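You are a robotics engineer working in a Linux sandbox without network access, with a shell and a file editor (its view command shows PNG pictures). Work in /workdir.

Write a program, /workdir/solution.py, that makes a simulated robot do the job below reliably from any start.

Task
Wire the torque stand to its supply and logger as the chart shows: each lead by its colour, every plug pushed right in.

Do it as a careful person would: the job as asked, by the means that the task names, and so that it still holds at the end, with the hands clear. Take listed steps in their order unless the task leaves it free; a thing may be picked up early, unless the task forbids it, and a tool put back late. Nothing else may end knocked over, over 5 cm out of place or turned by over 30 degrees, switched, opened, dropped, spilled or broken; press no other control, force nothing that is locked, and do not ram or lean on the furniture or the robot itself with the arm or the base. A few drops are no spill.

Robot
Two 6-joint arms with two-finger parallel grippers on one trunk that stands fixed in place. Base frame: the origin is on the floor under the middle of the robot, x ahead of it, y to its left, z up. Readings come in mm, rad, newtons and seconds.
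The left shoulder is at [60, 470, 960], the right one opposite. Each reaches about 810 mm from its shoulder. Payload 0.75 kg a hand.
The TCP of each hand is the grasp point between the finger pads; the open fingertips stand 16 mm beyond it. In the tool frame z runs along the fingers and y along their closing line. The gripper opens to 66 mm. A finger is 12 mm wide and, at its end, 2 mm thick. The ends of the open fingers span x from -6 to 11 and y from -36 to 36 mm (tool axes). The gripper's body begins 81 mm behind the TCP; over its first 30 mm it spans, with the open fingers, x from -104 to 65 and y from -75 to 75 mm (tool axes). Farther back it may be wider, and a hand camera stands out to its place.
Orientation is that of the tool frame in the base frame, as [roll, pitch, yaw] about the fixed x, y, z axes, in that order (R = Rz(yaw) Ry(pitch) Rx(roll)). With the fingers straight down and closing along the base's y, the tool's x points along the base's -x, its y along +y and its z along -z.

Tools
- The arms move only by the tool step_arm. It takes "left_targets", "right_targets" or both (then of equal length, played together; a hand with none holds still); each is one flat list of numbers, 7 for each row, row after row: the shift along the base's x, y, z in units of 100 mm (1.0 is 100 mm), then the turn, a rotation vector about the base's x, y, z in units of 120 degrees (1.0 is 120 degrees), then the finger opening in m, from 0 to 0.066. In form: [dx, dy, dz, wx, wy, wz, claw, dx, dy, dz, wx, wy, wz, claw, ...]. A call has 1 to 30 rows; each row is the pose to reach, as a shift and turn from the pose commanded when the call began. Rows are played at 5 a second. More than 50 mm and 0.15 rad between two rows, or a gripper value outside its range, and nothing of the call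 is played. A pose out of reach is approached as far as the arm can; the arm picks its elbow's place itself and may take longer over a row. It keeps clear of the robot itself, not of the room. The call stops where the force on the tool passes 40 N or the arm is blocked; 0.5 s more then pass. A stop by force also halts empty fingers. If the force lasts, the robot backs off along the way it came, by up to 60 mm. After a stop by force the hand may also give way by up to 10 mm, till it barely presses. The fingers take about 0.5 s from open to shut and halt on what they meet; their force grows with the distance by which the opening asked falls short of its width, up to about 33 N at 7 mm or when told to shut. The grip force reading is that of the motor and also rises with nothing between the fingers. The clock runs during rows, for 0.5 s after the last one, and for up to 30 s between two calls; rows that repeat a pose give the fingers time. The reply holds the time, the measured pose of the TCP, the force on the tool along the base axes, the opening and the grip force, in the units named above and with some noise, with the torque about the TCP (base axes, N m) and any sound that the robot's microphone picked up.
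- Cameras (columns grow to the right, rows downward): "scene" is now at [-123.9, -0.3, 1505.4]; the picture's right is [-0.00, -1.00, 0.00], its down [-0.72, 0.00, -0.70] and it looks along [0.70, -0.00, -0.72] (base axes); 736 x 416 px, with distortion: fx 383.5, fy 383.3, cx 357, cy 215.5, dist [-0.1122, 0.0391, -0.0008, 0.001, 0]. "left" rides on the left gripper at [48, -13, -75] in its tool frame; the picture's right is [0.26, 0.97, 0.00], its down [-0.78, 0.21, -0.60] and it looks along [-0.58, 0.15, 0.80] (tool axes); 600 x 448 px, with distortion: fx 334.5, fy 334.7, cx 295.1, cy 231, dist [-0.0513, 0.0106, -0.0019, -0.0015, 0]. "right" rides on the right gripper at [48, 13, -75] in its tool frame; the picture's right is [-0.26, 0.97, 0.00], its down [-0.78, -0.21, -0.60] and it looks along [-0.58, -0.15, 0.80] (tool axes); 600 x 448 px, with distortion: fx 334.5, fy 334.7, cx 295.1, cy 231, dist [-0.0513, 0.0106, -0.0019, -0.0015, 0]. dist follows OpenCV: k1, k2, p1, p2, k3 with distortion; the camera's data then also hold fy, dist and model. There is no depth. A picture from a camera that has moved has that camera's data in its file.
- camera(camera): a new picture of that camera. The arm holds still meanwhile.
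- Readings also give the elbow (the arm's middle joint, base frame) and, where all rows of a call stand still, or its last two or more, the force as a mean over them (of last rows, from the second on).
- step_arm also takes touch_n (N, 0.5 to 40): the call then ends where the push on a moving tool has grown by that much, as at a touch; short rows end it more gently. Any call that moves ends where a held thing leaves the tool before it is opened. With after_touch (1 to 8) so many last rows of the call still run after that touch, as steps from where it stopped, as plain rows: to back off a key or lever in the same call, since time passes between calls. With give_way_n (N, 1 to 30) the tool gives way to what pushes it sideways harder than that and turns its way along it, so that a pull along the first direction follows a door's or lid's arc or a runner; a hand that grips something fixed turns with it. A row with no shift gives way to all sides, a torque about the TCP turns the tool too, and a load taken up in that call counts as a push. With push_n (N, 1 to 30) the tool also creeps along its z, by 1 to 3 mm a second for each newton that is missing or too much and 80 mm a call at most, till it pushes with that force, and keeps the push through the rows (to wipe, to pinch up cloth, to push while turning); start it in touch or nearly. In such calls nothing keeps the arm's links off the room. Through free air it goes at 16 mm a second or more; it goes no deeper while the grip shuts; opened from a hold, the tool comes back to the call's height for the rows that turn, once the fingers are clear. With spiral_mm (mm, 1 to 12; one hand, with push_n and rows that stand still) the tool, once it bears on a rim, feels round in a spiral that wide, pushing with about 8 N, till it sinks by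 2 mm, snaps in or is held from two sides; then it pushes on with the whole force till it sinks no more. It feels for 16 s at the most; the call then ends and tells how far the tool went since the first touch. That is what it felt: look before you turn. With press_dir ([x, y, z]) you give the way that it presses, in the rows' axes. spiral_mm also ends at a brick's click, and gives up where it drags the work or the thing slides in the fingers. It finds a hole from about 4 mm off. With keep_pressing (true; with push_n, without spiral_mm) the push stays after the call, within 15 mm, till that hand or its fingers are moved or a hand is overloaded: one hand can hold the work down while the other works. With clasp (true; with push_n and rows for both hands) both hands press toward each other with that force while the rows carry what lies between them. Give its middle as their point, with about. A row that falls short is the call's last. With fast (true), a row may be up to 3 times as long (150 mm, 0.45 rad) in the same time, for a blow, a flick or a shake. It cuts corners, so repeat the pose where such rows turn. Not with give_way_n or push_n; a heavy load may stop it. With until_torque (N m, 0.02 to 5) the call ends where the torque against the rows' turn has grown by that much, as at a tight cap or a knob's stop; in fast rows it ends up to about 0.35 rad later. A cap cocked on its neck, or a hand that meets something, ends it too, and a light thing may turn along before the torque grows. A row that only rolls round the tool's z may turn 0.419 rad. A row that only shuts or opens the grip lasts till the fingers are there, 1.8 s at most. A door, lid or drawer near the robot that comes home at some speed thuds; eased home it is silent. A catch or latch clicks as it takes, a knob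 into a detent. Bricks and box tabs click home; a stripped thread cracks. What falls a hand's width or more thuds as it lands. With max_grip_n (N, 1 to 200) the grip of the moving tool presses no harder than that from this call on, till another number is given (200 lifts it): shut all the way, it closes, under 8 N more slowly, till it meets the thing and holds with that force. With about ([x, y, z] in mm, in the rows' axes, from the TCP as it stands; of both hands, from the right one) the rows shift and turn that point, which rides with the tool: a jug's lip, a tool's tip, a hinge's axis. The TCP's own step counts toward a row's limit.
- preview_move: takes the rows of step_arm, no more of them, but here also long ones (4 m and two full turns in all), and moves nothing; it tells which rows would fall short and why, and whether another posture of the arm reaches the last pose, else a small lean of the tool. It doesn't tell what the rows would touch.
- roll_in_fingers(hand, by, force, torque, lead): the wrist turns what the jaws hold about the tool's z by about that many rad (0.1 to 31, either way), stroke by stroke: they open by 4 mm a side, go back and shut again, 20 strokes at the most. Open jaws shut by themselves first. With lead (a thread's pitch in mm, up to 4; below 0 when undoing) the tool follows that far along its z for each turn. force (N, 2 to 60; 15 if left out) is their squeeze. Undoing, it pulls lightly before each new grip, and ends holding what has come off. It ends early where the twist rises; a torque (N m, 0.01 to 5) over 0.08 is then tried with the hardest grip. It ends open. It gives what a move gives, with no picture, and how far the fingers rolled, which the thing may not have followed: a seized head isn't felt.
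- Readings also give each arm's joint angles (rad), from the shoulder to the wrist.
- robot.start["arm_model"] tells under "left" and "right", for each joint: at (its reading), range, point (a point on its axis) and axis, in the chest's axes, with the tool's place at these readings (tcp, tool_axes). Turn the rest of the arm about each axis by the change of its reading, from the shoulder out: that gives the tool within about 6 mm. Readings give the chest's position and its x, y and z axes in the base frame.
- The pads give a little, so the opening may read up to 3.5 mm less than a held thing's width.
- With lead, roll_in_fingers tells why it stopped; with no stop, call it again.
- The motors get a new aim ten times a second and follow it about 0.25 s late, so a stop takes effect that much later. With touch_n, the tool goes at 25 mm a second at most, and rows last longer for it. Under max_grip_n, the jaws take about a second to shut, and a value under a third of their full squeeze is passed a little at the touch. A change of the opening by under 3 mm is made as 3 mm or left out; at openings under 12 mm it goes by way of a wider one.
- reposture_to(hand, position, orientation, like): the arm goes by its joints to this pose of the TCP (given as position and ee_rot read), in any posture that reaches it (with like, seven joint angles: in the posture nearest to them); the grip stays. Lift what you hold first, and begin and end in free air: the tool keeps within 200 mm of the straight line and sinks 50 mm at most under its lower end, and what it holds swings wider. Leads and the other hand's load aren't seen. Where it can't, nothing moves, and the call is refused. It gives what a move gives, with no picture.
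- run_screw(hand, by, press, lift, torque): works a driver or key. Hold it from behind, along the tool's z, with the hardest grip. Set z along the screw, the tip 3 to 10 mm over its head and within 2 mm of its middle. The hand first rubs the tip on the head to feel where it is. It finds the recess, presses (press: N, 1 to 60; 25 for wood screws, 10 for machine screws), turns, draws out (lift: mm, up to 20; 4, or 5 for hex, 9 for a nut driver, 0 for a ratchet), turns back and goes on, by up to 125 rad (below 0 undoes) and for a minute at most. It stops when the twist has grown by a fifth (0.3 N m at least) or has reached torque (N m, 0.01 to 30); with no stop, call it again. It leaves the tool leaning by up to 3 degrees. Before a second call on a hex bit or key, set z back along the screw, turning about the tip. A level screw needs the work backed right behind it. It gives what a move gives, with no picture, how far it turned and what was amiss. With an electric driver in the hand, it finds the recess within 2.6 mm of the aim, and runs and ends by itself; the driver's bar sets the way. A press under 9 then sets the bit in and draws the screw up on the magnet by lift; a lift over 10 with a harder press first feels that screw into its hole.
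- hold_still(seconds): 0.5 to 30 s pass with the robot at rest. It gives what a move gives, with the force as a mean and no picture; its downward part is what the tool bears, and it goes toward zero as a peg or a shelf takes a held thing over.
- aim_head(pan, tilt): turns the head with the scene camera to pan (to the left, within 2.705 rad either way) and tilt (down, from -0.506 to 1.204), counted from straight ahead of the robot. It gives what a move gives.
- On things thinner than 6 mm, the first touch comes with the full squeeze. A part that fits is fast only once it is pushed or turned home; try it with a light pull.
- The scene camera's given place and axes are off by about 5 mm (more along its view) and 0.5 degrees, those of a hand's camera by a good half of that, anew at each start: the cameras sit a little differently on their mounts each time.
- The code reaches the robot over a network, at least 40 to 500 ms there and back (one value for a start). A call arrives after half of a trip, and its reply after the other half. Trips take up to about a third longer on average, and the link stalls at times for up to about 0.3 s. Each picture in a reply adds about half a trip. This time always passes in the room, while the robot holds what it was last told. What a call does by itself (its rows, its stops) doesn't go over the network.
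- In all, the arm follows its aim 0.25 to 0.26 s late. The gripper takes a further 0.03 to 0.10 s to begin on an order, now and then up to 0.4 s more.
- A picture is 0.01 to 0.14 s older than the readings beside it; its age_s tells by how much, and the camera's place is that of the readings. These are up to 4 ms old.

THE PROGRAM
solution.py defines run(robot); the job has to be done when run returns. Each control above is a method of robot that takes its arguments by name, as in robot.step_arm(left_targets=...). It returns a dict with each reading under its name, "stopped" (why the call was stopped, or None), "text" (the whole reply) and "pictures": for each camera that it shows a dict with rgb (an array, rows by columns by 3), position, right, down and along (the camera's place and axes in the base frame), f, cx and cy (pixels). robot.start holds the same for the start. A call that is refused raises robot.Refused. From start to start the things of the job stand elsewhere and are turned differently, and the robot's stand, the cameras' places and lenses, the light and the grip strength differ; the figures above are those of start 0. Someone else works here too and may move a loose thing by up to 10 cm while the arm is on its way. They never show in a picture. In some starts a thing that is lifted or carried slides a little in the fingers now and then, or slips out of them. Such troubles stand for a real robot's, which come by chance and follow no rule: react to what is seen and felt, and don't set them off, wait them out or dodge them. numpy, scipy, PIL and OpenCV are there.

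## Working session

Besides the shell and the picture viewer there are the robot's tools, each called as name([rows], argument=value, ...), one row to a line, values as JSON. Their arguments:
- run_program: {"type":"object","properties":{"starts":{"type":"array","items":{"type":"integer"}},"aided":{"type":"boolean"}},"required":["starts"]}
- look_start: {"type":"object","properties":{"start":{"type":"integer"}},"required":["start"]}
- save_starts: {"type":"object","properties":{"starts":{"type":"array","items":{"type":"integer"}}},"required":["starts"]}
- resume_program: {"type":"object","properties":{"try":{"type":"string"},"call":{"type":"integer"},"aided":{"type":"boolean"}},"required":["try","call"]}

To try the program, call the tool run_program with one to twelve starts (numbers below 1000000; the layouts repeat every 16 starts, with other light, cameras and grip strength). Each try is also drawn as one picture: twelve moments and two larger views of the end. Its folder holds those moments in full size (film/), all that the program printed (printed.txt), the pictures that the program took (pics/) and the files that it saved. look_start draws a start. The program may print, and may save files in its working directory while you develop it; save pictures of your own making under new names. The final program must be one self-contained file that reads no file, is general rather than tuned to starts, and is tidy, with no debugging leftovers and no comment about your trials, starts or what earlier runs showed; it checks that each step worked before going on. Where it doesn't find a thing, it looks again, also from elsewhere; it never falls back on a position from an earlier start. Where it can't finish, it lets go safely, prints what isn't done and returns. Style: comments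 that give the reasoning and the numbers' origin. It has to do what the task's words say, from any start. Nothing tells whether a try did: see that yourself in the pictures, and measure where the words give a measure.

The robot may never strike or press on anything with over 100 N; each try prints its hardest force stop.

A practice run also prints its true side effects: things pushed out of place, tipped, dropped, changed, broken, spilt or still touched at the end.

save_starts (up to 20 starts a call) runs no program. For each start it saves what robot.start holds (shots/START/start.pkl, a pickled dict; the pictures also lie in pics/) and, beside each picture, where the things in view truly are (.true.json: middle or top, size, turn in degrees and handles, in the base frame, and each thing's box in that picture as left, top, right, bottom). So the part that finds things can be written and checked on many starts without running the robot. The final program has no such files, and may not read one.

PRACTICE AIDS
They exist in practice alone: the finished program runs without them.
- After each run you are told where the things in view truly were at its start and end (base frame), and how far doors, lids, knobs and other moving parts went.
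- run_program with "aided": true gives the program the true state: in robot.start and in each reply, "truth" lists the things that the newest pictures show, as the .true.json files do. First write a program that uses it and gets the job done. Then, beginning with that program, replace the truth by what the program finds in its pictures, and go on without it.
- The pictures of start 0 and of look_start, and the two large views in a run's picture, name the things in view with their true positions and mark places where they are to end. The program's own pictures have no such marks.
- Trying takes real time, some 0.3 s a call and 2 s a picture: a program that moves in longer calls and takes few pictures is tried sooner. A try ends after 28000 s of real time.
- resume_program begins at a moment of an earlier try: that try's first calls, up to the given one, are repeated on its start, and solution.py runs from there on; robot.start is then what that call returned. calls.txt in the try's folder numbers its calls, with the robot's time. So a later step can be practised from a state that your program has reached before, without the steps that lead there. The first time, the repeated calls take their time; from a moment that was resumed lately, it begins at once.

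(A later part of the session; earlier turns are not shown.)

```bash
cd /workdir; cat src/80_plan* src/85_hand*
```

```text
# ---------------------------------------------------------------- choosing grasps

GRIP_AT = 13.0              # the fingers take the body this far behind its front face
WIDE = 0.027                # an opening that lets the camera see the plug, and clears a neighbour 38 mm away
NARROW = 0.021              # 4 mm to spare on each side, and no room for a cord
SLIT = 0.015                # 5 mm to spare on each side of a cord
HOVER = 65.0                # the first look at a plug is from this far back along the fingers
STAND_OFF = 45.0            # with its pin this far from the panel, a held plug shows against the mat


class Grasp(namedtuple("Grasp", "tilt roll skew backward")):
    """How the hand leans and turns as it takes a lying plug. Unless backward, the pin points away from the camera."""

    def on(self, plug, opening=BODY_WIDTH):
        """The grip's pose, with the lowest corner of the fingertips 0.5 mm over the bench."""
        tilt, roll = self.tilt, self.roll
        corner = 5 * abs(np.sin(tilt)) * np.cos(roll) + (opening / 2 + 1.6) * abs(np.sin(roll))
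        depth = (BODY_WIDTH / 2 - 0.5 - corner) / (np.cos(tilt) * np.cos(roll))
        axes = turn(Z * (self.skew + np.pi * self.backward)) @ hand_axes(tilt, roll)
        return plug @ Pose((-GRIP_AT, 0, 0), axes) @ Pose((0, 0, depth))

    @property
    def load(self):
        """The plug's pose in the grip frame. The shutting fingers turn and roll it until it lies flat between them."""
        return self._replace(roll=0.0, skew=0.0).on(Pose()).inverse()

    @property
    def cost(self):
        return 4 * self.roll ** 2 + abs(self.roll) + 1.5 * abs(self.skew) + abs(self.tilt - 0.38) + 0.2 * self.backward


def grasps_of(*choices):
    return sorted((Grasp(*choice) for choice in product(*choices)), key=lambda grasp: grasp.cost)


# To plug in, the hand has to lean back from the panel by 0.28 at least. To shift a plug, any lean will do.
ROLLS, SKEWS = (0.0, 0.15, -0.15, 0.3, -0.3), (0.0, 0.2, -0.2, 0.4, -0.4)
PLUGGING_GRASPS = grasps_of((0.3, 0.38, 0.48), ROLLS, SKEWS, [False])
SHIFTING_GRASPS = grasps_of((0.38, 0.15, -0.1, 0.58), ROLLS + (0.45, -0.45), (0.0, 0.4, -0.4), (False, True))
# A cord is so low that only upright fingers get far enough down its sides.
CORD_GRASPS = sorted(grasps_of((0.0, 0.15, -0.15, 0.3, -0.3, 0.45), ROLLS[:3], (0.0, 0.4, -0.4), (False, True)),
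                     key=lambda grasp: abs(grasp.tilt) + 2.5 * abs(grasp.roll) + abs(grasp.skew) + 0.1 * grasp.backward)


def ease(arm, grips, room, opening, but=None):
    """How far the arm stays from its joints' limits through these poses; None where it can't take them."""
    points, q, least = hand_points(opening), None, np.inf
    if any(room.clearance(grip(points), but) < 3 for grip in grips):
        return None
    for grip in grips:
        q = arm.joints_for(grip, q)
        if q is None:
            return None
        least = min(least, arm.chain.room(q))
    return least


def can_take(arm, grip, room):
    grips = [grip @ Pose((0, 0, -back)) for back in (0, HOVER / 2, HOVER)]
    return (ease(arm, grips, room, WIDE * 1000) or 0) > 0.04


def best_grasp(arm, plug, grasps, room):
    return next((grasp for grasp in grasps if can_take(arm, grasp.on(plug), room)), None)


def cord_grip(arm, spot, route, room, like=None):
    """The best grip on a cord from which the arm can go a route, or None. Each step of the route moves the first pose."""
    for grasp in CORD_GRASPS:
        grip = grasp.on(spot, 2 * CORD_RADIUS)
        if like is None or grip.R[:, 0] @ like.R[:, 0] > 0:
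            if can_take(arm, grip, room) and (ease(arm, [move @ grip for move in [Pose()] + route], room, WIDE * 1000) or 0) > 0.04:
                return grip
    return None


def pin_at(socket, depth, colour, roll):
    """The pose of a plug whose pin is this deep in a socket."""
    return socket @ Pose((depth - PINS[colour][0], 0, 0), turn(X * roll))


def roll_to_plug(arm, load, colour, name, room):
    """The turn about the pin with which the arm most easily puts a held plug into a socket, or None."""
    scores = {}
    for roll in (0.0, 0.2, -0.2, 0.4, -0.4):
        grips = [pin_at(room.socket(name), depth, colour, roll) @ load.inverse()
                 for depth in (PINS[colour][0], -STAND_OFF / 2, -STAND_OFF)]
        spare = ease(arm, grips, room, BODY_WIDTH, but=name)
        if spare is not None and spare > 0.04:
            scores[roll] = min(spare, 0.25) - 0.2 * abs(roll)
    return max(scores, key=scores.get, default=None)


def clutter(view, points, hidden=()):
    """The share of some places (the last but one axis) that don't look like bare mat; `hidden` pieces are passed over."""
    busy = np.float32(1 - greenness(cv2.GaussianBlur(view.rgb, (0, 0), 0.8)))
    for piece in hidden:
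        hull = np.int32(cv2.convexHull(np.float32(view.project(piece))))
        cv2.fillConvexPoly(busy, hull, 0.0)
        cv2.polylines(busy, [hull], True, 0.0, 7)
    return np.nan_to_num(view.sample(view.project(points), busy), nan=0.3).mean(-1)


# ---------------------------------------------------------------- taking and laying down a plug

HELD_WIDTH = 11.8           # what the opening reads on a plug's body, the pads giving a little


def holds(arm):
    return arm.claw == SHUT and abs(arm.width - HELD_WIDTH) < 1.5


def covering(view, colour, plug, length):
    """The colours of the other cords that lie on the first `length` mm of a plug."""
    spots = [(x, side * (2.5 if x > -BODY_LENGTH else 1.2), 4.0 if x > -BODY_LENGTH else 1.0)
             for x in np.arange(-length, 0, 1.5) for side in (-1, 0, 1)]
    rgb, mat = np.nan_to_num(view.sample(view.project(plug(spots)))), mat_brightness(view)
    foreign = likeness(rgb, colour, mat) < 0.3
    # Only what is far darker than the mat counts as black here, as the fingers shade the plug.
    return [other for other in CHART
            if np.sum(foreign & (likeness(rgb, other, mat / 2 if other == "black" else mat) > 0.7)) >= 6]


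def landing(view, arm, colour, plug, grasp, room):
    """How far along a plug from the grip the fingers can come down without meeting a cord.

    One picture doesn't tell how high a cord is, so all of the fingers' last 32 mm of way has to look free.
    """
    own = [plug(piece) for piece in plug_pieces(colour)] + fingers_in(view)
    swept = np.array(list(product((-5, 0, 5), (-14, -11, -8, -4, 0, 4, 8, 11, 14), np.arange(-32, 0, 5))))
    offsets = np.array([0, 6, -6, 12, -12, 18, -18, 24, -24, 30, -30])
    busy = clutter(view, np.array([grasp.on(plug @ Pose(offset * X))(swept) for offset in offsets]), own)
    note('landing', busy)  #DEV
    # Coming from the pin's side shoves a cord to the rear, where it does no harm.
    order = offsets[np.argsort(busy + 0.0006 * np.abs(offsets) + 0.02 * (offsets < 0))]
    return next((offset for offset in order if can_take(arm, grasp.on(plug @ Pose(offset * X)), room)), 0)


def sight_load(arm, colour):
    """Look how the plug sits in the fingers. Gives the picture."""
    if not holds(arm):
        raise Trouble(f"the {colour} plug is not between the fingers")
    view = arm.look()
    grip = arm.grip(view.q)
    before = grip @ arm.load
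    # The outline tells distance and pitch weakly, so both stay as they were unless another pose fits clearly better.
    # Of a black plug less than half shows against the black fingers, so that one has to have slid a good deal.
    fit = fit_plug(view, colour, before, [2.5, 1.5, 2.5, 0.03, 0.01, 0.02], held=True, keep_range=True)
    first = fit  #DEV
    moved = norm((body_middle(fit.pose) - body_middle(before)) @ grip.R[:, ::2])
    if moved > 2 or fit.share < (0.25 if colour == "black" else 0.55):
        slips = product((0, -4, 4, -8, 8), (0, 0.2, -0.2, 0.4, -0.4))
    else:
        slips = [] if colour == "black" else [(0, 0), (0, 0.15)]
    to_beat = fit.share + 0.12
    for slide, pitch in slips:
        guess = before @ Pose((slide - GRIP_AT, 0, 0), turn(Y * pitch)) @ Pose(GRIP_AT * X)
        other = fit_plug(view, colour, guess, [2.5, 1.5, 0.6, 0.1, 0.1, 0.02], held=True)
        if other.share > to_beat:
            fit, to_beat = other, other.share
    fit is first or note('slid?', first.share, fit.share)  #DEV
    d = before.inverse() @ fit.pose; note('load', d.p, np.degrees(turn_vector(d.R)), fit.share, 'SLID' * (fit is not first and (norm(d.p) > 3 or norm(turn_vector(d.R)) > .1 or colour == 'black')), arm.width)  #DEV
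    if fit.share > 0.25:
        arm.load = grip.inverse() @ fit.pose
    return view


def hover_over(arm, grip, room):
    hover = grip @ Pose((0, 0, -HOVER))
    travel(arm, arm.joints_for(hover), room, 3, 40 if norm(hover.p - arm.grip().p) < 50 else 60)
    return arm.look()


def inspect(arm, plug, grasps, room):
    """Hover over a loose plug and correct its pose. Gives the picture and the best of the grasps."""
    arm.claw = WIDE
    for _ in range(3):
        grasp = best_grasp(arm, plug.pose, grasps, room)
        if grasp is None:
            raise Trouble(f"the {arm.hand} hand can't get at the {plug.colour} plug")
        view = hover_over(arm, grasp.on(plug.pose), room)
        found = plug_from_hand(view, plug.colour, body_middle(plug.pose), 30, room.bench)
        if found is None:
            plug.doubt += 0.3
            raise Trouble(f"no {plug.colour} plug where one was seen")
        change, plug.pose = plug.pose.inverse() @ found, found
        note('hover', change.p, np.degrees(change.yaw), tuple(grasp))  #DEV
        if norm(change.p) < 15 and abs(change.yaw) < 0.25 and can_take(arm, grasp.on(found), room):
            return view, grasp
    raise Trouble(f"the {plug.colour} plug doesn't keep its place")


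def pick(arm, colour, plug, grasp, view, room):
    """Take up the plug that the hand hovers over."""
    offset = landing(view, arm, colour, plug, grasp, room)
    arm.slide(grasp.on(plug @ Pose(offset * X)) @ Pose((0, 0, -24)))
    view = arm.look()
    fit = fit_lying(view, colour, plug, 2)
    note('near', fit.pose.p - plug.p, fit.share, 'z', body_middle(fit.pose)[2] - room.bench, 'offset', offset)  #DEV
    if fit.share < 0.15:
        raise Trouble(f"the {colour} plug has moved")
    plug = lying(fit.pose, view, room.bench)

    # Down beside the plug, and from a landing elsewhere along it, which shoves a crossing cord aside.
    opening = NARROW + 0.01 * abs(grasp.skew)
    arm.set_claw(opening)
    for spot in [plug @ Pose(offset * X), plug][:1 + bool(offset)]:
        if arm.feel(grasp.on(spot, opening * 1000).shifted(2 * Z)) > 5:
            raise Trouble(f"something is in the way beside the {colour} plug")
    arm.slide(grasp.on(plug, opening * 1000), learn=0.0)
    note('down', arm.grip().p - grasp.on(plug, opening * 1000).p, arm.force)  #DEV
    if abs(grasp.roll) > 0.2:
        # A rolled hand can go deeper once its lower finger has come in.
        arm.set_claw(0.016)
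        arm.slide(grasp.on(plug, 16), learn=0.0)
    shut_on(arm, colour, plug, grasp)
    down = arm.grip()
    arm.slide(down @ Pose((0, 0, -45)), learn=0.0)
    view = sight_load(arm, colour)
    note('covering', covering(view, colour, arm.grip(view.q) @ arm.load, 22))  #DEV
    if covering(view, colour, arm.grip(view.q) @ arm.load, 22):
        arm.feel(down)
        let_go(arm)
        raise Trouble(f"a cord came up with the {colour} plug")


def shut_on(arm, colour, plug, grasp):
    arm.set_claw(SHUT)
    note('shut', arm.width)  #DEV
    if not holds(arm):
        raise Trouble(f"the fingers missed the {colour} plug or caught a cord with it")
    arm.load = Pose(arm.grip().inverse()(plug(-GRIP_AT * X)) * [1, 0, 1], grasp.load.R) @ Pose(GRIP_AT * X)


def let_go(arm):
    """Open, and draw the fingers back along themselves."""
    arm.relax()
    arm.set_claw(WIDE)
    arm.load = None
    arm.slide(arm.grip() @ Pose((0, 0, -35)), learn=0.0)


def put_down(arm, grip, room):
    travel(arm, arm.joints_for(grip @ Pose((0, 0, -HOVER))), room, 3)
    arm.slide(grip @ Pose((0, 0, -22)))
    arm.feel(grip)
    let_go(arm)


# ---------------------------------------------------------------- moving a lead by its cord

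# A loose lead gets caught under a cord that is plugged in across it. So the four short leads first go to lanes beyond
# the outermost sockets, each on the side of its own box. A lane is given by the place of the lead's bend in the
# stand's frame and the heading from its plugs to that bend. The leads that are wired last slant back beside the
# boxes as far as the arms reach, which leaves the other two 50 mm from the bench's edge.
LANES = {"red": flat_pose(140, 610, 0, 0.85), "white": flat_pose(140, -610, 0, -0.85),
         "blue": flat_pose(-125, 570, 0, np.pi / 2), "yellow": flat_pose(-125, -570, 0, -np.pi / 2)}
HALF_LEAD = 258.0           # along a short lead from a plug's face to the bend in its middle


def laying_route(lead, lane):
    """Up until the lead hangs free, then down along the lane, leaning to reach. Going farther out than down draws it straight."""
    return [lane @ Pose((-short, 0, up), turn(-Y * lean)) @ lead.inverse()
            for short, up, lean in ((290, 300, 0), (275, 255, 0), (130, 140, 0.25), (10, 25, 0.45), (0, 8, 0.45))]


def drawing_route(pull):
    """Lifted a little on the way, a cord comes over the others and over the bench's edge."""
    return [Pose(part * pull + up * Z) for part, up in ((0.1, 35), (0.5, 50), (1.0, 8))]


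def pinch(arm, colour, spot, route, room):
    """Take a cord where the grip of a plug at `spot` would be. Gives the grip's pose."""
    arm.claw = WIDE
    grip = cord_grip(arm, spot, route, room)
    spot = cord_from_hand(hover_over(arm, grip, room), colour, spot, room.bench)
    first = grip  #DEV
    grip = cord_grip(arm, spot, route, room, like=grip)
    if grip is None:
        raise Trouble(f"the {arm.hand} hand can't get at the {colour} cord")
    arm.claw = SLIT
    arm.slide(grip @ Pose((0, 0, -30)))
    if arm.feel(grip.shifted(2 * Z)) > 5:
        raise Trouble(f"something is in the way beside the {colour} cord")
    arm.slide(grip.shifted(-Z), learn=0.0)          # the fingertips just brush the mat
    arm.set_claw(SHUT)
    note('cord', arm.width, arm.grip().p - grip.p, arm.force, 'moved', grip.p - first.p, np.degrees(turn_vector(grip.R @ first.R.T)), 'z', grip.R[:, 2])  #DEV
    if not (1.5 < arm.width < 4.5 or holds(arm)):          # its plug does as well
        raise Trouble(f"the fingers missed the {colour} cord or caught more than it")
    return grip


def move_cord(arm, colour, spot, route, room):
    """Take a cord along a route. One that is plugged in somewhere is moved slowly, and no farther once it is taut."""
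    grip = pinch(arm, colour, spot, route, room)
    if colour in room.filled.values():
        for move in route:
            if arm.feel(move @ grip) > 8:
                break
    else:
        path = arm.line(grip @ Pose((0, 0, -30)))
        for move in route:
            path += arm.line(move @ grip, path[-1])
        arm.move(path)
    let_go(arm)


# ---------------------------------------------------------------- plugging in


def panel_shift(view, name, room, hidden=()):
    """How far the marks round a socket lie from where the calibration has them."""
    box = SOCKETS[name][0]
    local = room.boxes[box].inverse()
    known = panel_points(BOXES[box].marks)
    known = known[np.abs(known[:, 1] - local(room.socket(name).p)[1]) < 45]
    # A mark that the plug covers in part has a false middle.
    for piece in hidden:
        known = known[~inside(view.project(room.boxes[box](known)), view.project(piece), 12)]
    marks = dark_marks(view)
    if not len(marks) or not len(known):
        return np.zeros(3)
    eye, rays = local(view.pose.p), view.rays(marks) @ local.R.T
    seen = eye - rays * (eye[0] / np.maximum(rays[:, :1], 1e-3))
    distance, index = cKDTree(seen).query(known)
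    shifts = (seen[index] - known)[distance < 3]
    note('marks', *shifts[:, 1:])  #DEV
    return room.boxes[box].R @ np.median(shifts, 0) if len(shifts) else np.zeros(3)


class Insertion:
    """A held plug and its socket. Places are the pin tip's, in the socket's frame: depth, left and up."""

    def __init__(self, arm, colour, name, roll, room):
        self.arm, self.colour, self.name, self.roll, self.room = arm, colour, name, roll, room
        self.socket, self.pin = room.socket(name), PINS[colour][0]

    def grip(self, depth, left, up, rock=0 * X):
        return pin_at(self.socket @ Pose((0, left, up), turn(rock)), depth, self.colour, self.roll) @ self.arm.load.inverse()

    @property
    def tip(self):
        return (self.socket.inverse() @ self.arm.grip() @ self.arm.load)(self.pin * X)

    def press(self, force, aside, rock=0 * X):
        done = self.arm.press(self.grip(self.tip[0], *aside, rock), self.socket.p, force * self.socket.R[:, 0])
        note('press', force, self.tip, self.arm.force, self.arm.width, *[np.degrees(turn_vector((self.arm.grip() @ self.grip(0, 0, 0).inverse()).R))] * bool(rock.any()))  #DEV
        return done and self.arm.width > 3

    def touch(self, aside):
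        """Set the pin lightly against the panel. A run-up has all joints moving before it gets there. Gives the depth."""
        for depth, learn in ((-13, 0.15), (-8.5, 0.3), (-4, 0.3), (1.2, 0.0)):
            self.arm.slide(self.grip(depth, *aside), learn)
            note('step', depth, self.tip, self.arm.force)  #DEV
        for _ in range(4):
            before = self.tip[0]
            if not self.press(7, aside) or self.tip[0] < before + 0.5 or self.tip[0] > 3 > norm(aside):
                break
        return self.tip[0]

    def back_off(self, depth):
        self.arm.relax()
        self.arm.slide(self.arm.grip().shifted((depth - self.tip[0]) * self.socket.R[:, 0]), learn=0.0)

    def line_up(self):
        """Look at plug and socket together, and feel the panel beside the socket."""
        arm, beside = self.arm, (-6.0 * self.arm.side, 0.0)
        arm.slide(self.grip(-18, *beside))
        view = sight_load(arm, self.colour)
        hidden = [(arm.grip(view.q) @ arm.load)(piece) for piece in plug_pieces(self.colour)[:3]]
        self.socket = self.room.socket(self.name).shifted(panel_shift(view, self.name, self.room, hidden))
        # The camera tells the ray to the pin well, but not how far along it the pin is; the touch does.
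        error = self.touch(beside) - 0.2
        note('RANGE', error)  #DEV
        ray = arm.load(self.pin * X) - (arm.tips.inverse() @ arm.mount).p
        arm.load = arm.load.shifted(-ray * error / (ray @ arm.load.R[:, 0]))

    def push_home(self, aside):
        """Push harder step by step, and once more after the socket's snap. Tells whether the pin has gone in."""
        self.arm.sounds, force = "", 8
        for count in range(16):
            home = "snap" in self.arm.sounds
            # A socket takes up to 25 N and the joints' friction some more, but the robot backs off at a reading of 40.
            force = min(force + 3 * (norm(self.arm.force) < 31), 26 if home else 35)
            # A pin that is a few degrees askew jams at the socket's catch, so the later pushes rock it round.
            rock = 0.08 * (count > 5 and not home) * turn(X * (count - 6) * np.pi / 2) @ Y
            went_on = self.press(force, aside, rock)
            depth, off = self.tip[0], norm(self.tip[1:] - aside)
            # On the rim, or once the plug turns or slides in the fingers, more force would gain nothing.
            if home or not went_on or off > 3.5 or depth > self.pin + 1.5 or (force >= 14 and depth < 1.6):
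                break
        return "snap" in self.arm.sounds or (depth > self.pin / 2 and off < 3.5)

    def run(self):
        travel(self.arm, self.arm.joints_for(self.grip(-STAND_OFF, 0, 0)), self.room, 3)
        for _ in range(2):
            sight_load(self.arm, self.colour)
            self.line_up()
            # Where the hole may be. Its height is the less sure, and a miss rules out a millimetre round it.
            places = grid(np.arange(-2, 2.1, 0.25), np.arange(-4, 4.1, 0.25))
            chance = 1 / (1 + (places[:, 0] / 0.7) ** 2 + (places[:, 1] / 1.3) ** 2) ** 2
            covered = np.linalg.norm(places[:, None] - places, axis=2) < 1.0
            for _ in range(5):
                self.back_off(-16)
                aside = places[(covered @ chance).argmax()]
                depth, tried = self.touch(aside), self.tip[1:]
                if depth > 0.5 and self.push_home(tried if depth > 1.5 else aside):
                    return
                note('MISS', aside, tried)  #DEV
                chance *= 0.05 + ramp(np.linalg.norm(places - tried, axis=1), 0.8, 1.6)
                if self.tip[0] > 3 or not holds(self.arm):
                    break
            self.back_off(-32)
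        raise Trouble(f"the {self.colour} plug doesn't go into {self.name}")


def press_from_behind(arm, colour, name, gap, room):
    """Push on a plug that stands off its panel. On the cone the fingers bear on the body's back and can't slide."""
    load = Pose(PLUGGING_GRASPS[0].load((BODY_LENGTH + 9 - GRIP_AT) * X), PLUGGING_GRASPS[0].load.R)     # 7 mm of finger, 2 spare
    roll = roll_to_plug(arm, load, colour, name, room) or 0.0
    plug = pin_at(room.socket(name), PINS[colour][0] - gap, colour, roll)
    grip = plug @ load.inverse()
    arm.slide(grip @ Pose((0, 0, -22)))
    if arm.feel(grip) > 5:
        raise Trouble(f"something is in the way behind the {colour} plug")
    arm.set_claw(SHUT)
    note('behind', arm.width)  #DEV
    arm.load = arm.grip().inverse() @ plug
    if arm.width > 3:
        Insertion(arm, colour, name, roll, room).push_home((0, 0))
    let_go(arm)


def seat_gap(view, colour, name, room):
    """The gap between the panel and the body of the plug in a socket, as far as it shows; None if the socket is empty."""
    home = pin_at(room.socket(name), PINS[colour][0], colour, 0.0)
    fit = max((fit_plug(view, colour, home @ Pose(-gap * X, turn(X * roll)), [2, 0.5, 0.5, 0.2, 0.04, 0.04], reaches=(5, 3, 2, 1.5))
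               for gap in (0, 3, 6, 9) for roll in (0.0, 0.4)), key=lambda fit: fit.share)
    gap = -home.inverse()(fit.pose.p)[0]
    note('seat', name, gap, fit.share)  #DEV
    if fit.share > 0.2:
        return max(gap, 0.0)
    hole = view.project(room.socket(name).p)
    return None if any(norm(mark - hole) < 4 for mark in dark_marks(view)) else 0.0
```

```bash
cd /workdir; cat src/90_job* src/75_cords*
```

```text
# ---------------------------------------------------------------- the job

CORD_REACH = {colour: 520.0 if colour == "black" else 380.0 for colour in CHART}     # the cords' lengths less 60 mm
HEAD_POSES = ((0.0, 0.85), (0.25, 1.0), (-0.25, 1.0), (0.0, 0.7))                     # pan and tilt
ORDER = ("black", "blue", "yellow", "red", "white")     # from the middle outward, so that each cord lies on the earlier ones
PATIENCE = 8                # steps in a row on one lead; two or three are usual
MOST_STEPS = 60


class LoosePlug:
    """A plug that the head sees, with what the hands have learnt of it while it lay there."""

    def __init__(self, colour, seen):
        self.colour, self.seen, self.pose = colour, seen, seen
        self.doubt = 0.0            # that it is a plug at all
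        self.setbacks = 0


class Job:
    def __init__(self, robot):
        self.robot = robot
        self.arms = [Arm(robot, hand) for hand in ("left", "right")]
        self.room = None
        self.head_error = Pose()
        self.known = []                             # every LoosePlug so far
        self.steps = dict.fromkeys(CHART, 0)        # spent on wiring each lead
        self.layings = dict.fromkeys(LANES, 0)      # spent on laying it aside
        self.snapped = set()                        # the sockets that were heard to take their plug
        self.done = set()                           # those of them whose plug was right in at the last look
        self.reviews = dict.fromkeys(SOCKETS, 0)    # spent on a socket that was in doubt
        self.pinched = []                           # where cords were drawn at

    def head_view(self, pan, tilt):
        self.robot.aim_head(pan=pan, tilt=tilt)
        view = View(self.robot.camera(camera="scene")["pictures"]["scene"])
        view.pose = view.pose @ self.head_error
        return view

    def prepare(self):
        """Find the boxes, and calibrate the arms and then the head on them."""
        for arm in self.arms:
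            arm.move([arm.parking], learn=0.0)
            arm.settle_command()
        for pan, tilt in HEAD_POSES:
            view = self.head_view(pan, tilt)
            row = find_row(view)
            if row is not None:
                break
        else:
            raise Trouble("the boxes were not found")
        calibration = Calibration(self.arms, row)
        self.room = calibration.room
        for arm in self.arms:
            good = calibrate(arm, calibration)
            park(arm, self.room)
            note(arm.hand, 'views', good, max(m.std() for m in calibration.misfits(calibration.values)))  #DEV
            if good < 5:
                raise Trouble(f"the {arm.hand} camera did not make out the panels")
        self.head_error = view.pose.inverse() @ self.room.row @ row.inverse() @ view.pose

    # ---- what there is to do

    def open_sockets(self, colour):
        return [name for name in CHART[colour] if name not in self.room.filled]

    def anchors(self, colour):
        """Where the cord leaves those of a lead's plugs that are in."""
        return [self.room.socket(name)(-PLUG_LENGTH * X) for name in CHART[colour] if name in self.room.filled]

    def loose_plugs(self, view, colour):
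        """As many plugs of a colour as are still out, the likeliest of those that the head sees."""
        found = []
        for seen in plugs_from_head(view, colour, self.room):
            same = [plug for plug in self.known if plug.colour == colour and abs(wrap(plug.seen.yaw - seen.pose.yaw)) < 0.3
                    and norm(body_middle(plug.seen) - body_middle(seen.pose)) < 7]
            if not same:
                self.known.append(LoosePlug(colour, seen.pose))
            plug = (same or self.known)[-1]
            found.append((seen.score - plug.doubt, plug))
        found.sort(key=lambda pair: -pair[0])
        return [plug for trust, plug in found[:len(self.open_sockets(colour))] if trust > 0.5]

    def tasks(self, colour, plugs):
        """Which plug goes to which socket. Seen from behind, the left plug takes the left socket, or the cord would loop."""
        sockets = sorted(self.open_sockets(colour), key=lambda name: self.room.socket(name).p[1])
        if len(plugs) < 2:
            return list(product(plugs, sockets))
        left = plugs[0].pose.R[:, 1] + plugs[1].pose.R[:, 1]
        return list(zip(sorted(plugs, key=lambda plug: plug.pose.p @ left), sockets))

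    def plugging_grasps(self, arm, colour, name):
        fitting = {grasp.tilt: roll_to_plug(arm, grasp.load, colour, name, self.room) is not None
                   for grasp in PLUGGING_GRASPS if not grasp.roll and not grasp.skew}
        return [grasp for grasp in PLUGGING_GRASPS if fitting[grasp.tilt]]

    def way(self, plug, name):
        """The cost and the arm of the best way to get on with a plug, or None. If need be, it is only shifted at first."""
        for shifting in (False, True):
            ways = []
            for arm in self.arms:
                grasps = SHIFTING_GRASPS if shifting else self.plugging_grasps(arm, plug.colour, name)
                grasp = best_grasp(arm, plug.pose, grasps, self.room)
                if grasp:
                    ways.append((shifting + grasp.cost + norm(self.room.socket(name).p - arm.chain.points[1]) / 1000, arm))
            if ways:
                return min(ways, key=lambda way: way[0])
        return None

    def options(self, colour, view):
        """All that could be done next for a lead, each as its cost and a function that does it."""
        plugs = self.loose_plugs(view, colour)
        for plug, name in self.tasks(colour, plugs):
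            way = self.way(plug, name)
            front = -self.room.row.inverse()(body_middle(plug.pose))[0]
            note(' ', colour, self.room.row.inverse()(body_middle(plug.pose))[:2], '%.0f' % np.degrees(plug.pose.yaw), name, way and '%.2f %s' % (way[0], way[1].hand), plug.setbacks)  #DEV
            if way:
                # A plug at the bench's edge could be swept off. Else the socket far from the lane goes first,
                # or the cord would come down on its own second plug.
                urgency = 1.5 * ramp(front, BENCH_FRONT - 30, BENCH_FRONT - 10) + 0.8 * name.startswith("STAND")
                yield 0.3 * way[0] + 0.6 * plug.setbacks ** 2 - urgency, partial(self.handle, way[1], plug, name, view)
            if not way or plug.setbacks > 1:
                yield 4.5, partial(self.fetch, colour, view, plug, plugs)
        if len(plugs) < len(self.open_sockets(colour)):
            yield 5.0, partial(self.fetch, colour, view, None, plugs)

    def is_in_the_way(self, colour, first, view):
        """Whether a wholly loose lead should be laid aside before the lead `first` is wired."""
        side = np.sign(LANES[colour].p[1])
        if colour == first or self.anchors(colour) or self.layings[colour] >= 4 or (first in LANES and LANES[first].p[1] * side < 0):
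            return False
        outward = [self.room.row.inverse()(plug.pose.p)[1] * side for plug in self.loose_plugs(view, colour)]
        return min(outward, default=0) < 270 or not self.layings[colour]

    def next_step(self, view):
        first = min(filter(self.open_sockets, ORDER), key=lambda colour: self.steps[colour] // PATIENCE)
        for colour in LANES:
            if self.is_in_the_way(colour, first, view):
                return partial(self.clear_away, colour, view)
        self.steps[first] += 1
        return min(self.options(first, view), key=lambda option: option[0])[1]

    # ---- doing it

    def seen_cord(self, colour, view):
        """A lead's places and steps as the head sees them, and for each place a price in mm if it was pinched before."""
        places, steps = cord_from_head(view, colour, self.room.row)
        return places, steps, sum(60.0 * (np.linalg.norm(places - place, axis=1) < 25) for place in self.pinched)

    def nearest_first(self, place):
        return sorted(self.arms, key=lambda arm: norm(place - arm.chain.points[1]))

    def clear_away(self, colour, view):
        """Lay a lead in its lane. If there is no hold near its bend, draw it toward the middle of the free strip first."""
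        room = self.room
        self.layings[colour] += 1
        places, steps, tried = self.seen_cord(colour, view)
        ends = [plug.pose.p for plug in self.loose_plugs(view, colour)] or [places[steps.getnnz(1).argmax()]]
        from_ends = along_cord(places, steps, *ends)
        from_bend = np.abs(from_ends - HALF_LEAD)
        bend = places[from_bend < from_bend.min() + 20].mean(0)
        heading = bend - places[from_ends >= 0].mean(0)
        lead = flat_pose(*bend[:2], room.bench, np.arctan2(heading[1], heading[0]))
        inward = room.row.R[:, 0] * np.sign(-BENCH_FRONT / 2 - room.row.inverse()(bend)[0])
        for i in np.argsort(from_bend + tried / 3)[:np.sum(from_ends > 70):5]:
            spot = spot_among(places, places[i], 14, room.row.R[:, 0], room.bench)
            route = laying_route(lead, room.row @ LANES[colour]) if from_bend[i] < 50 else drawing_route(inward * (
                30 + 0.6 * from_bend[i]))
            for arm in self.nearest_first(places[i]):
                # The head's picture may be some millimetres off.
                if all(cord_grip(arm, spot.shifted(-error * inward), route, room) for error in (5, 0)):
                    note('== lay', colour, arm.hand, room.row.inverse()(places[i]), from_ends[i], np.degrees(spot.yaw), np.degrees(lead.yaw), len(route))  #DEV
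                    self.pinched.append(places[i])
                    return move_cord(arm, colour, spot, route, room)
        raise Trouble(f"no hold on the {colour} cord")

    def resting_place(self, arm, colour, name, view):
        """The grip's pose for laying the held plug on bare mat, where it can be taken for its socket."""
        room, here = self.room, arm.grip() @ arm.load
        takers = [(other, self.plugging_grasps(other, colour, name)[:3]) for other in self.arms]
        spots = [room.row @ flat_pose(x, y, BODY_WIDTH / 2, yaw) @ Pose((GRIP_AT, 0, 0))
                 for x in (-75, -100, -125) for y in range(-350, 351, 25) for yaw in np.arange(-5, 7) * np.pi / 6]
        around = np.c_[grid(np.arange(-36, 10, 4), np.arange(-20, 21, 4)), np.full(132, -4)]
        busy = clutter(view, np.array([spot(around) for spot in spots]))
        # The cord is stiff: drawn along it follows, but pushed back it shoves its loop about.
        costs = [15 * share + norm(spot.p - here.p) / 400 + abs(wrap(spot.yaw - here.yaw)) / 4
                 + max(0, (here.p - spot.p) @ here.R[:, 0]) / 100 + norm(spot.p - room.socket(name).p) / 600
                 for spot, share in zip(spots, busy)]
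        for i in np.argsort(costs):
            if all(norm(spots[i].p - anchor) < CORD_REACH[colour] for anchor in self.anchors(colour)):
                grip = spots[i].shifted(Z) @ arm.load.inverse()
                # The cord may turn the plug a little once it is let go.
                if can_take(arm, grip, room) and any(
                        all(best_grasp(other, spots[i] @ flat_pose(0, 0, 0, more), grasps, room) for more in (-0.2, 0.2))
                        for other, grasps in takers):
                    note('rest at', room.row.inverse()(spots[i].p), np.degrees(spots[i].yaw), busy[i])  #DEV
                    return grip
        raise Trouble(f"no place to lay the {colour} plug")

    def handle(self, arm, plug, name, bench_view):
        """Take a plug to its socket, or else to a place from where that can be done."""
        colour, room = plug.colour, self.room
        note('==', colour, arm.hand, name, room.row.inverse()(body_middle(plug.pose)), np.degrees(plug.pose.yaw))  #DEV
        plug.setbacks += 1
        view, grasp = inspect(arm, plug, self.plugging_grasps(arm, colour, name) + SHIFTING_GRASPS, room)
        pick(arm, colour, plug.pose, grasp, view, room)
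        checkpoint(self, 'held')  #DEV
        roll = roll_to_plug(arm, arm.load, colour, name, room)
        if roll is not None:
            try:
                Insertion(arm, colour, name, roll, room).run()
                room.filled[name] = colour
                let_go(arm)
                return self.check(arm, name)
            except Trouble as trouble:
                if not holds(arm):
                    room.filled[name] = colour          # it may have stayed in the socket; a review will tell
                    raise
                print(f"{trouble}; laying it down again")
        put_down(arm, self.resting_place(arm, colour, name, bench_view), room)

    def check(self, arm, name):
        """Make sure by ear and eye that a plug is right in, and push it again if not. One that is gone counts as loose."""
        colour, room = self.room.filled[name], self.room
        self.done.discard(name)
        for pushes_left in (2, 1, 0):
            if "snap" in arm.sounds:
                self.snapped.add(name)
            arm.sounds = ""
            gap = seat_gap(arm.look(), colour, name, room)
            if gap is None:
                del room.filled[name]
                self.snapped.discard(name)
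                raise Trouble(f"the {colour} plug is not in {name}")
            # A socket's catch begins over 4 mm before the end. A seated plug sags, which can read as 3 mm.
            if name in self.snapped and gap < 3.5:
                return self.done.add(name)
            if pushes_left:
                press_from_behind(arm, colour, name, gap, room)
        raise Trouble(f"the {colour} plug doesn't go right into {name}")

    def review(self, name):
        """Go and check a plug once more, as work on its neighbours may have pulled at it."""
        colour, load = self.room.filled[name], PLUGGING_GRASPS[0].load
        for arm in self.nearest_first(self.room.socket(name).p):
            roll = roll_to_plug(arm, load, colour, name, self.room)
            if roll is not None:
                self.park(other for other in self.arms if other is not arm)
                grip = pin_at(self.room.socket(name), PINS[colour][0], colour, roll) @ load.inverse()
                travel(arm, arm.joints_for(grip @ Pose((0, 0, -40))), self.room, 3)
                return self.check(arm, name)

    def fetch(self, colour, view, plug, seen):
        """Draw a plug that is hidden or hemmed in out into the open by its cord."""
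        room = self.room
        if plug:
            plug.doubt += 0.15      # a true plug will be somewhere else afterward
        places, steps, tried = self.seen_cord(colour, view)
        ends = self.anchors(colour) + [other.pose.p for other in seen if other is not plug]
        from_other = along_cord(places, steps, ends[0] if ends else places[steps.getnnz(1).argmax()])
        from_lost = along_cord(places, steps, plug.pose.p if plug else places[from_other.argmax()])
        if plug:
            # Where the lead's two halves touch, the tracing cuts across. What lies right behind the plug is its own half.
            behind = plug.pose.inverse()(places)
            own = np.abs(behind[:, 1]) < np.minimum(-0.2 * behind[:, 0], 20)
            from_other = np.where(own, np.maximum(from_other, CORD_REACH[colour] - from_lost), from_other)
        headings = np.array([turn(Z * yaw)[:, 0] for yaw in np.arange(12) * np.pi / 6])
        for i in np.argsort(from_lost + tried)[::6]:
            here, near = places[i], np.linalg.norm(places - places[i], axis=1) < 14
            # Near a plugged end the cord is in the air.
            if from_lost[i] < (PLUG_LENGTH + 8 if plug else 10) or any(norm(here - end) < 80 for end in self.anchors(colour)):
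                continue
            direction = (from_lost[near] - from_lost[near].mean()) @ (places[near] - here)
            spot = cord_spot(here, -direction, room.bench)
            # Away from the lost end and toward the middle of the free strip, but no farther than a plugged end allows.
            goals = here + 85 * headings
            merit = -headings @ spot.R[:, 0] - ramp(np.abs(room.row.inverse()(goals)[:, 0] + 130), 30, 80) * 2
            merit -= sum(2 * (np.linalg.norm(goals - end, axis=1) > max(from_other[i], norm(here - end)))
                         for end in self.anchors(colour))
            for k in np.argsort(-merit)[:np.sum(merit > 0.2)]:
                for arm in self.nearest_first(here):
                    if cord_grip(arm, spot, drawing_route(goals[k] - here), room):
                        note('== fetch', colour, arm.hand, room.row.inverse()(here), from_lost[i], room.row.inverse()(goals[k]))  #DEV
                        self.pinched.append(here)
                        return move_cord(arm, colour, spot, drawing_route(goals[k] - here), room)
        raise Trouble(f"no hold on the {colour} cord")

    def park(self, arms):
        """Empty the hands and take them out of the way. What is still held is first lowered to the bench."""
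        for arm in arms:
            for _ in range(3):
                try:
                    if arm.claw == SHUT and arm.width > 1.5:
                        arm.feel(arm.grip().shifted(Z * min(self.room.bench + 5 - arm.grip().p[2], 0)))
                    if arm.claw < WIDE:
                        let_go(arm)
                    if np.abs(arm.q - arm.parking).max() > 0.1:
                        park(arm, self.room)
                    break
                except Trouble as trouble:
                    print(f"{trouble}; trying again")
                    arm.load = None

    def attempt(self, step):
        try:
            step()
        except Trouble as trouble:
            print(f"{trouble}; looking again")
            return False
        return True

    def work(self):
        failures = rounds = 0
        for _ in range(MOST_STEPS):
            checkpoint(self, 'loop')  #DEV
            doubtful = [name for name in self.room.filled if name not in self.done and self.reviews[name] < 3]
            if doubtful:
                self.reviews[doubtful[0]] += 1
                self.attempt(partial(self.review, doubtful[0]))
            elif len(self.room.filled) < len(SOCKETS):
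                view = self.head_view(*HEAD_POSES[failures % len(HEAD_POSES)])
                failures = 0 if self.attempt(self.next_step(view)) else failures + 1
            else:
                rounds += 1
                if all([self.attempt(partial(self.review, name)) for name in SOCKETS]) or rounds == 3:
                    break
            self.park(self.arms)
        self.park(self.arms)


def run(robot):
    job = Job(robot)
    try:
        job.prepare()
        job.work()
    except (Trouble, robot.Refused) as trouble:
        print(trouble)
    missing = [name for name in SOCKETS if name not in job.done]
    print("not wired: " + ", ".join(missing) if missing else "all five leads are wired")


# ---------------------------------------------------------------- seeing cords


def cord_likenesses(view):
    """For each lead an image that is over 1 where the head sees it.

    A cord is under two pixels wide, and the camera smears its hue more than its brightness, so the two are judged apart.
    """
    r, g, b = np.moveaxis(np.float32(against_mat(view)[1]), -1, 0)
    bluer, redder = b - g, r - g
    grey = np.abs(bluer - 0.5 * redder) < 0.17
    return {"blue": (bluer - 0.5 * redder) / 0.25, "red": (redder - 1.7 * np.abs(bluer)) / 0.33, "yellow": -bluer / 0.22,
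            "white": grey * b / 0.4, "black": grey * (redder > 0.1) * -g / 0.25}


def cord_from_head(view, colour, row):
    """The places on the bench where the head sees a lead, and the lengths of the short steps between them."""
    images = cord_likenesses(view)
    places = row(np.c_[STRIP, np.full(len(STRIP), CORD_RADIUS)])[STRIP[:, 0] > 8 - BENCH_FRONT]
    places = places[view.sample(view.project(places), images[colour]) > 1][::2]
    if len(places) < 10:
        raise Trouble(f"the {colour} lead is not to be seen")
    tree = cKDTree(places)
    steps = tree.sparse_distance_matrix(tree, 32.0, output_type="coo_matrix")
    # A longer step is only taken across another lead that lies on this one.
    between = view.sample(view.project((places[steps.row] + places[steps.col]) / 2), np.max(list(images.values()), 0))
    steps.data *= (steps.data < 14) | (between > 0.8)
    steps.eliminate_zeros()
    return places, steps.tocsr()


def along_cord(places, steps, *starts):
    """How far each place is along the cord from the nearest of some starts; -1 where there is no way."""
    lengths = dijkstra(steps, indices=cKDTree(places[:, :2]).query([start[:2] for start in starts])[1]).min(0)
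    return np.where(np.isfinite(lengths), lengths, -1.0)


def cord_spot(middle, direction, bench):
    """The pose of a plug whose grip would be at this place of a cord."""
    return flat_pose(*middle[:2], bench + BODY_WIDTH / 2, np.arctan2(direction[1], direction[0])) @ Pose(GRIP_AT * X)


def spot_among(places, aim, reach, toward, bench):
    """The spot on a cord that is seen at some places, from those within reach of one of them."""
    near = places[np.linalg.norm(places - aim, axis=1) < reach, :2]
    direction = np.linalg.svd(near - near.mean(0), full_matrices=False)[2][0]
    return cord_spot(near.mean(0), direction if direction @ toward[:2] > 0 else -direction, bench)


def cord_from_hand(view, colour, spot, bench):
    """A spot on a cord near where the head saw it, and clear of the other leads."""
    aim = spot(-GRIP_AT * X)[:2]
    places = grid(*[np.arange(-45, 46, 1.0)] * 2) + aim
    pixels = view.project(np.c_[places, np.full(len(places), bench + CORD_RADIUS)])
    seen = {which: view.sample(pixels, near_likeness(view, which)) > 0.6 for which in CHART}
    own = seen.pop(colour)
    if own.sum() < 40:
        raise Trouble(f"no {colour} cord where one was seen")
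    space = cKDTree(places[np.any(list(seen.values()), 0) & ~own]).query(places[own])[0]
    best = places[own][(np.linalg.norm(places[own] - aim, axis=1) - 3 * np.minimum(space, 12)).argmin()]
    return spot_among(places[own], best, 11, spot.R[:, 0], bench)
```

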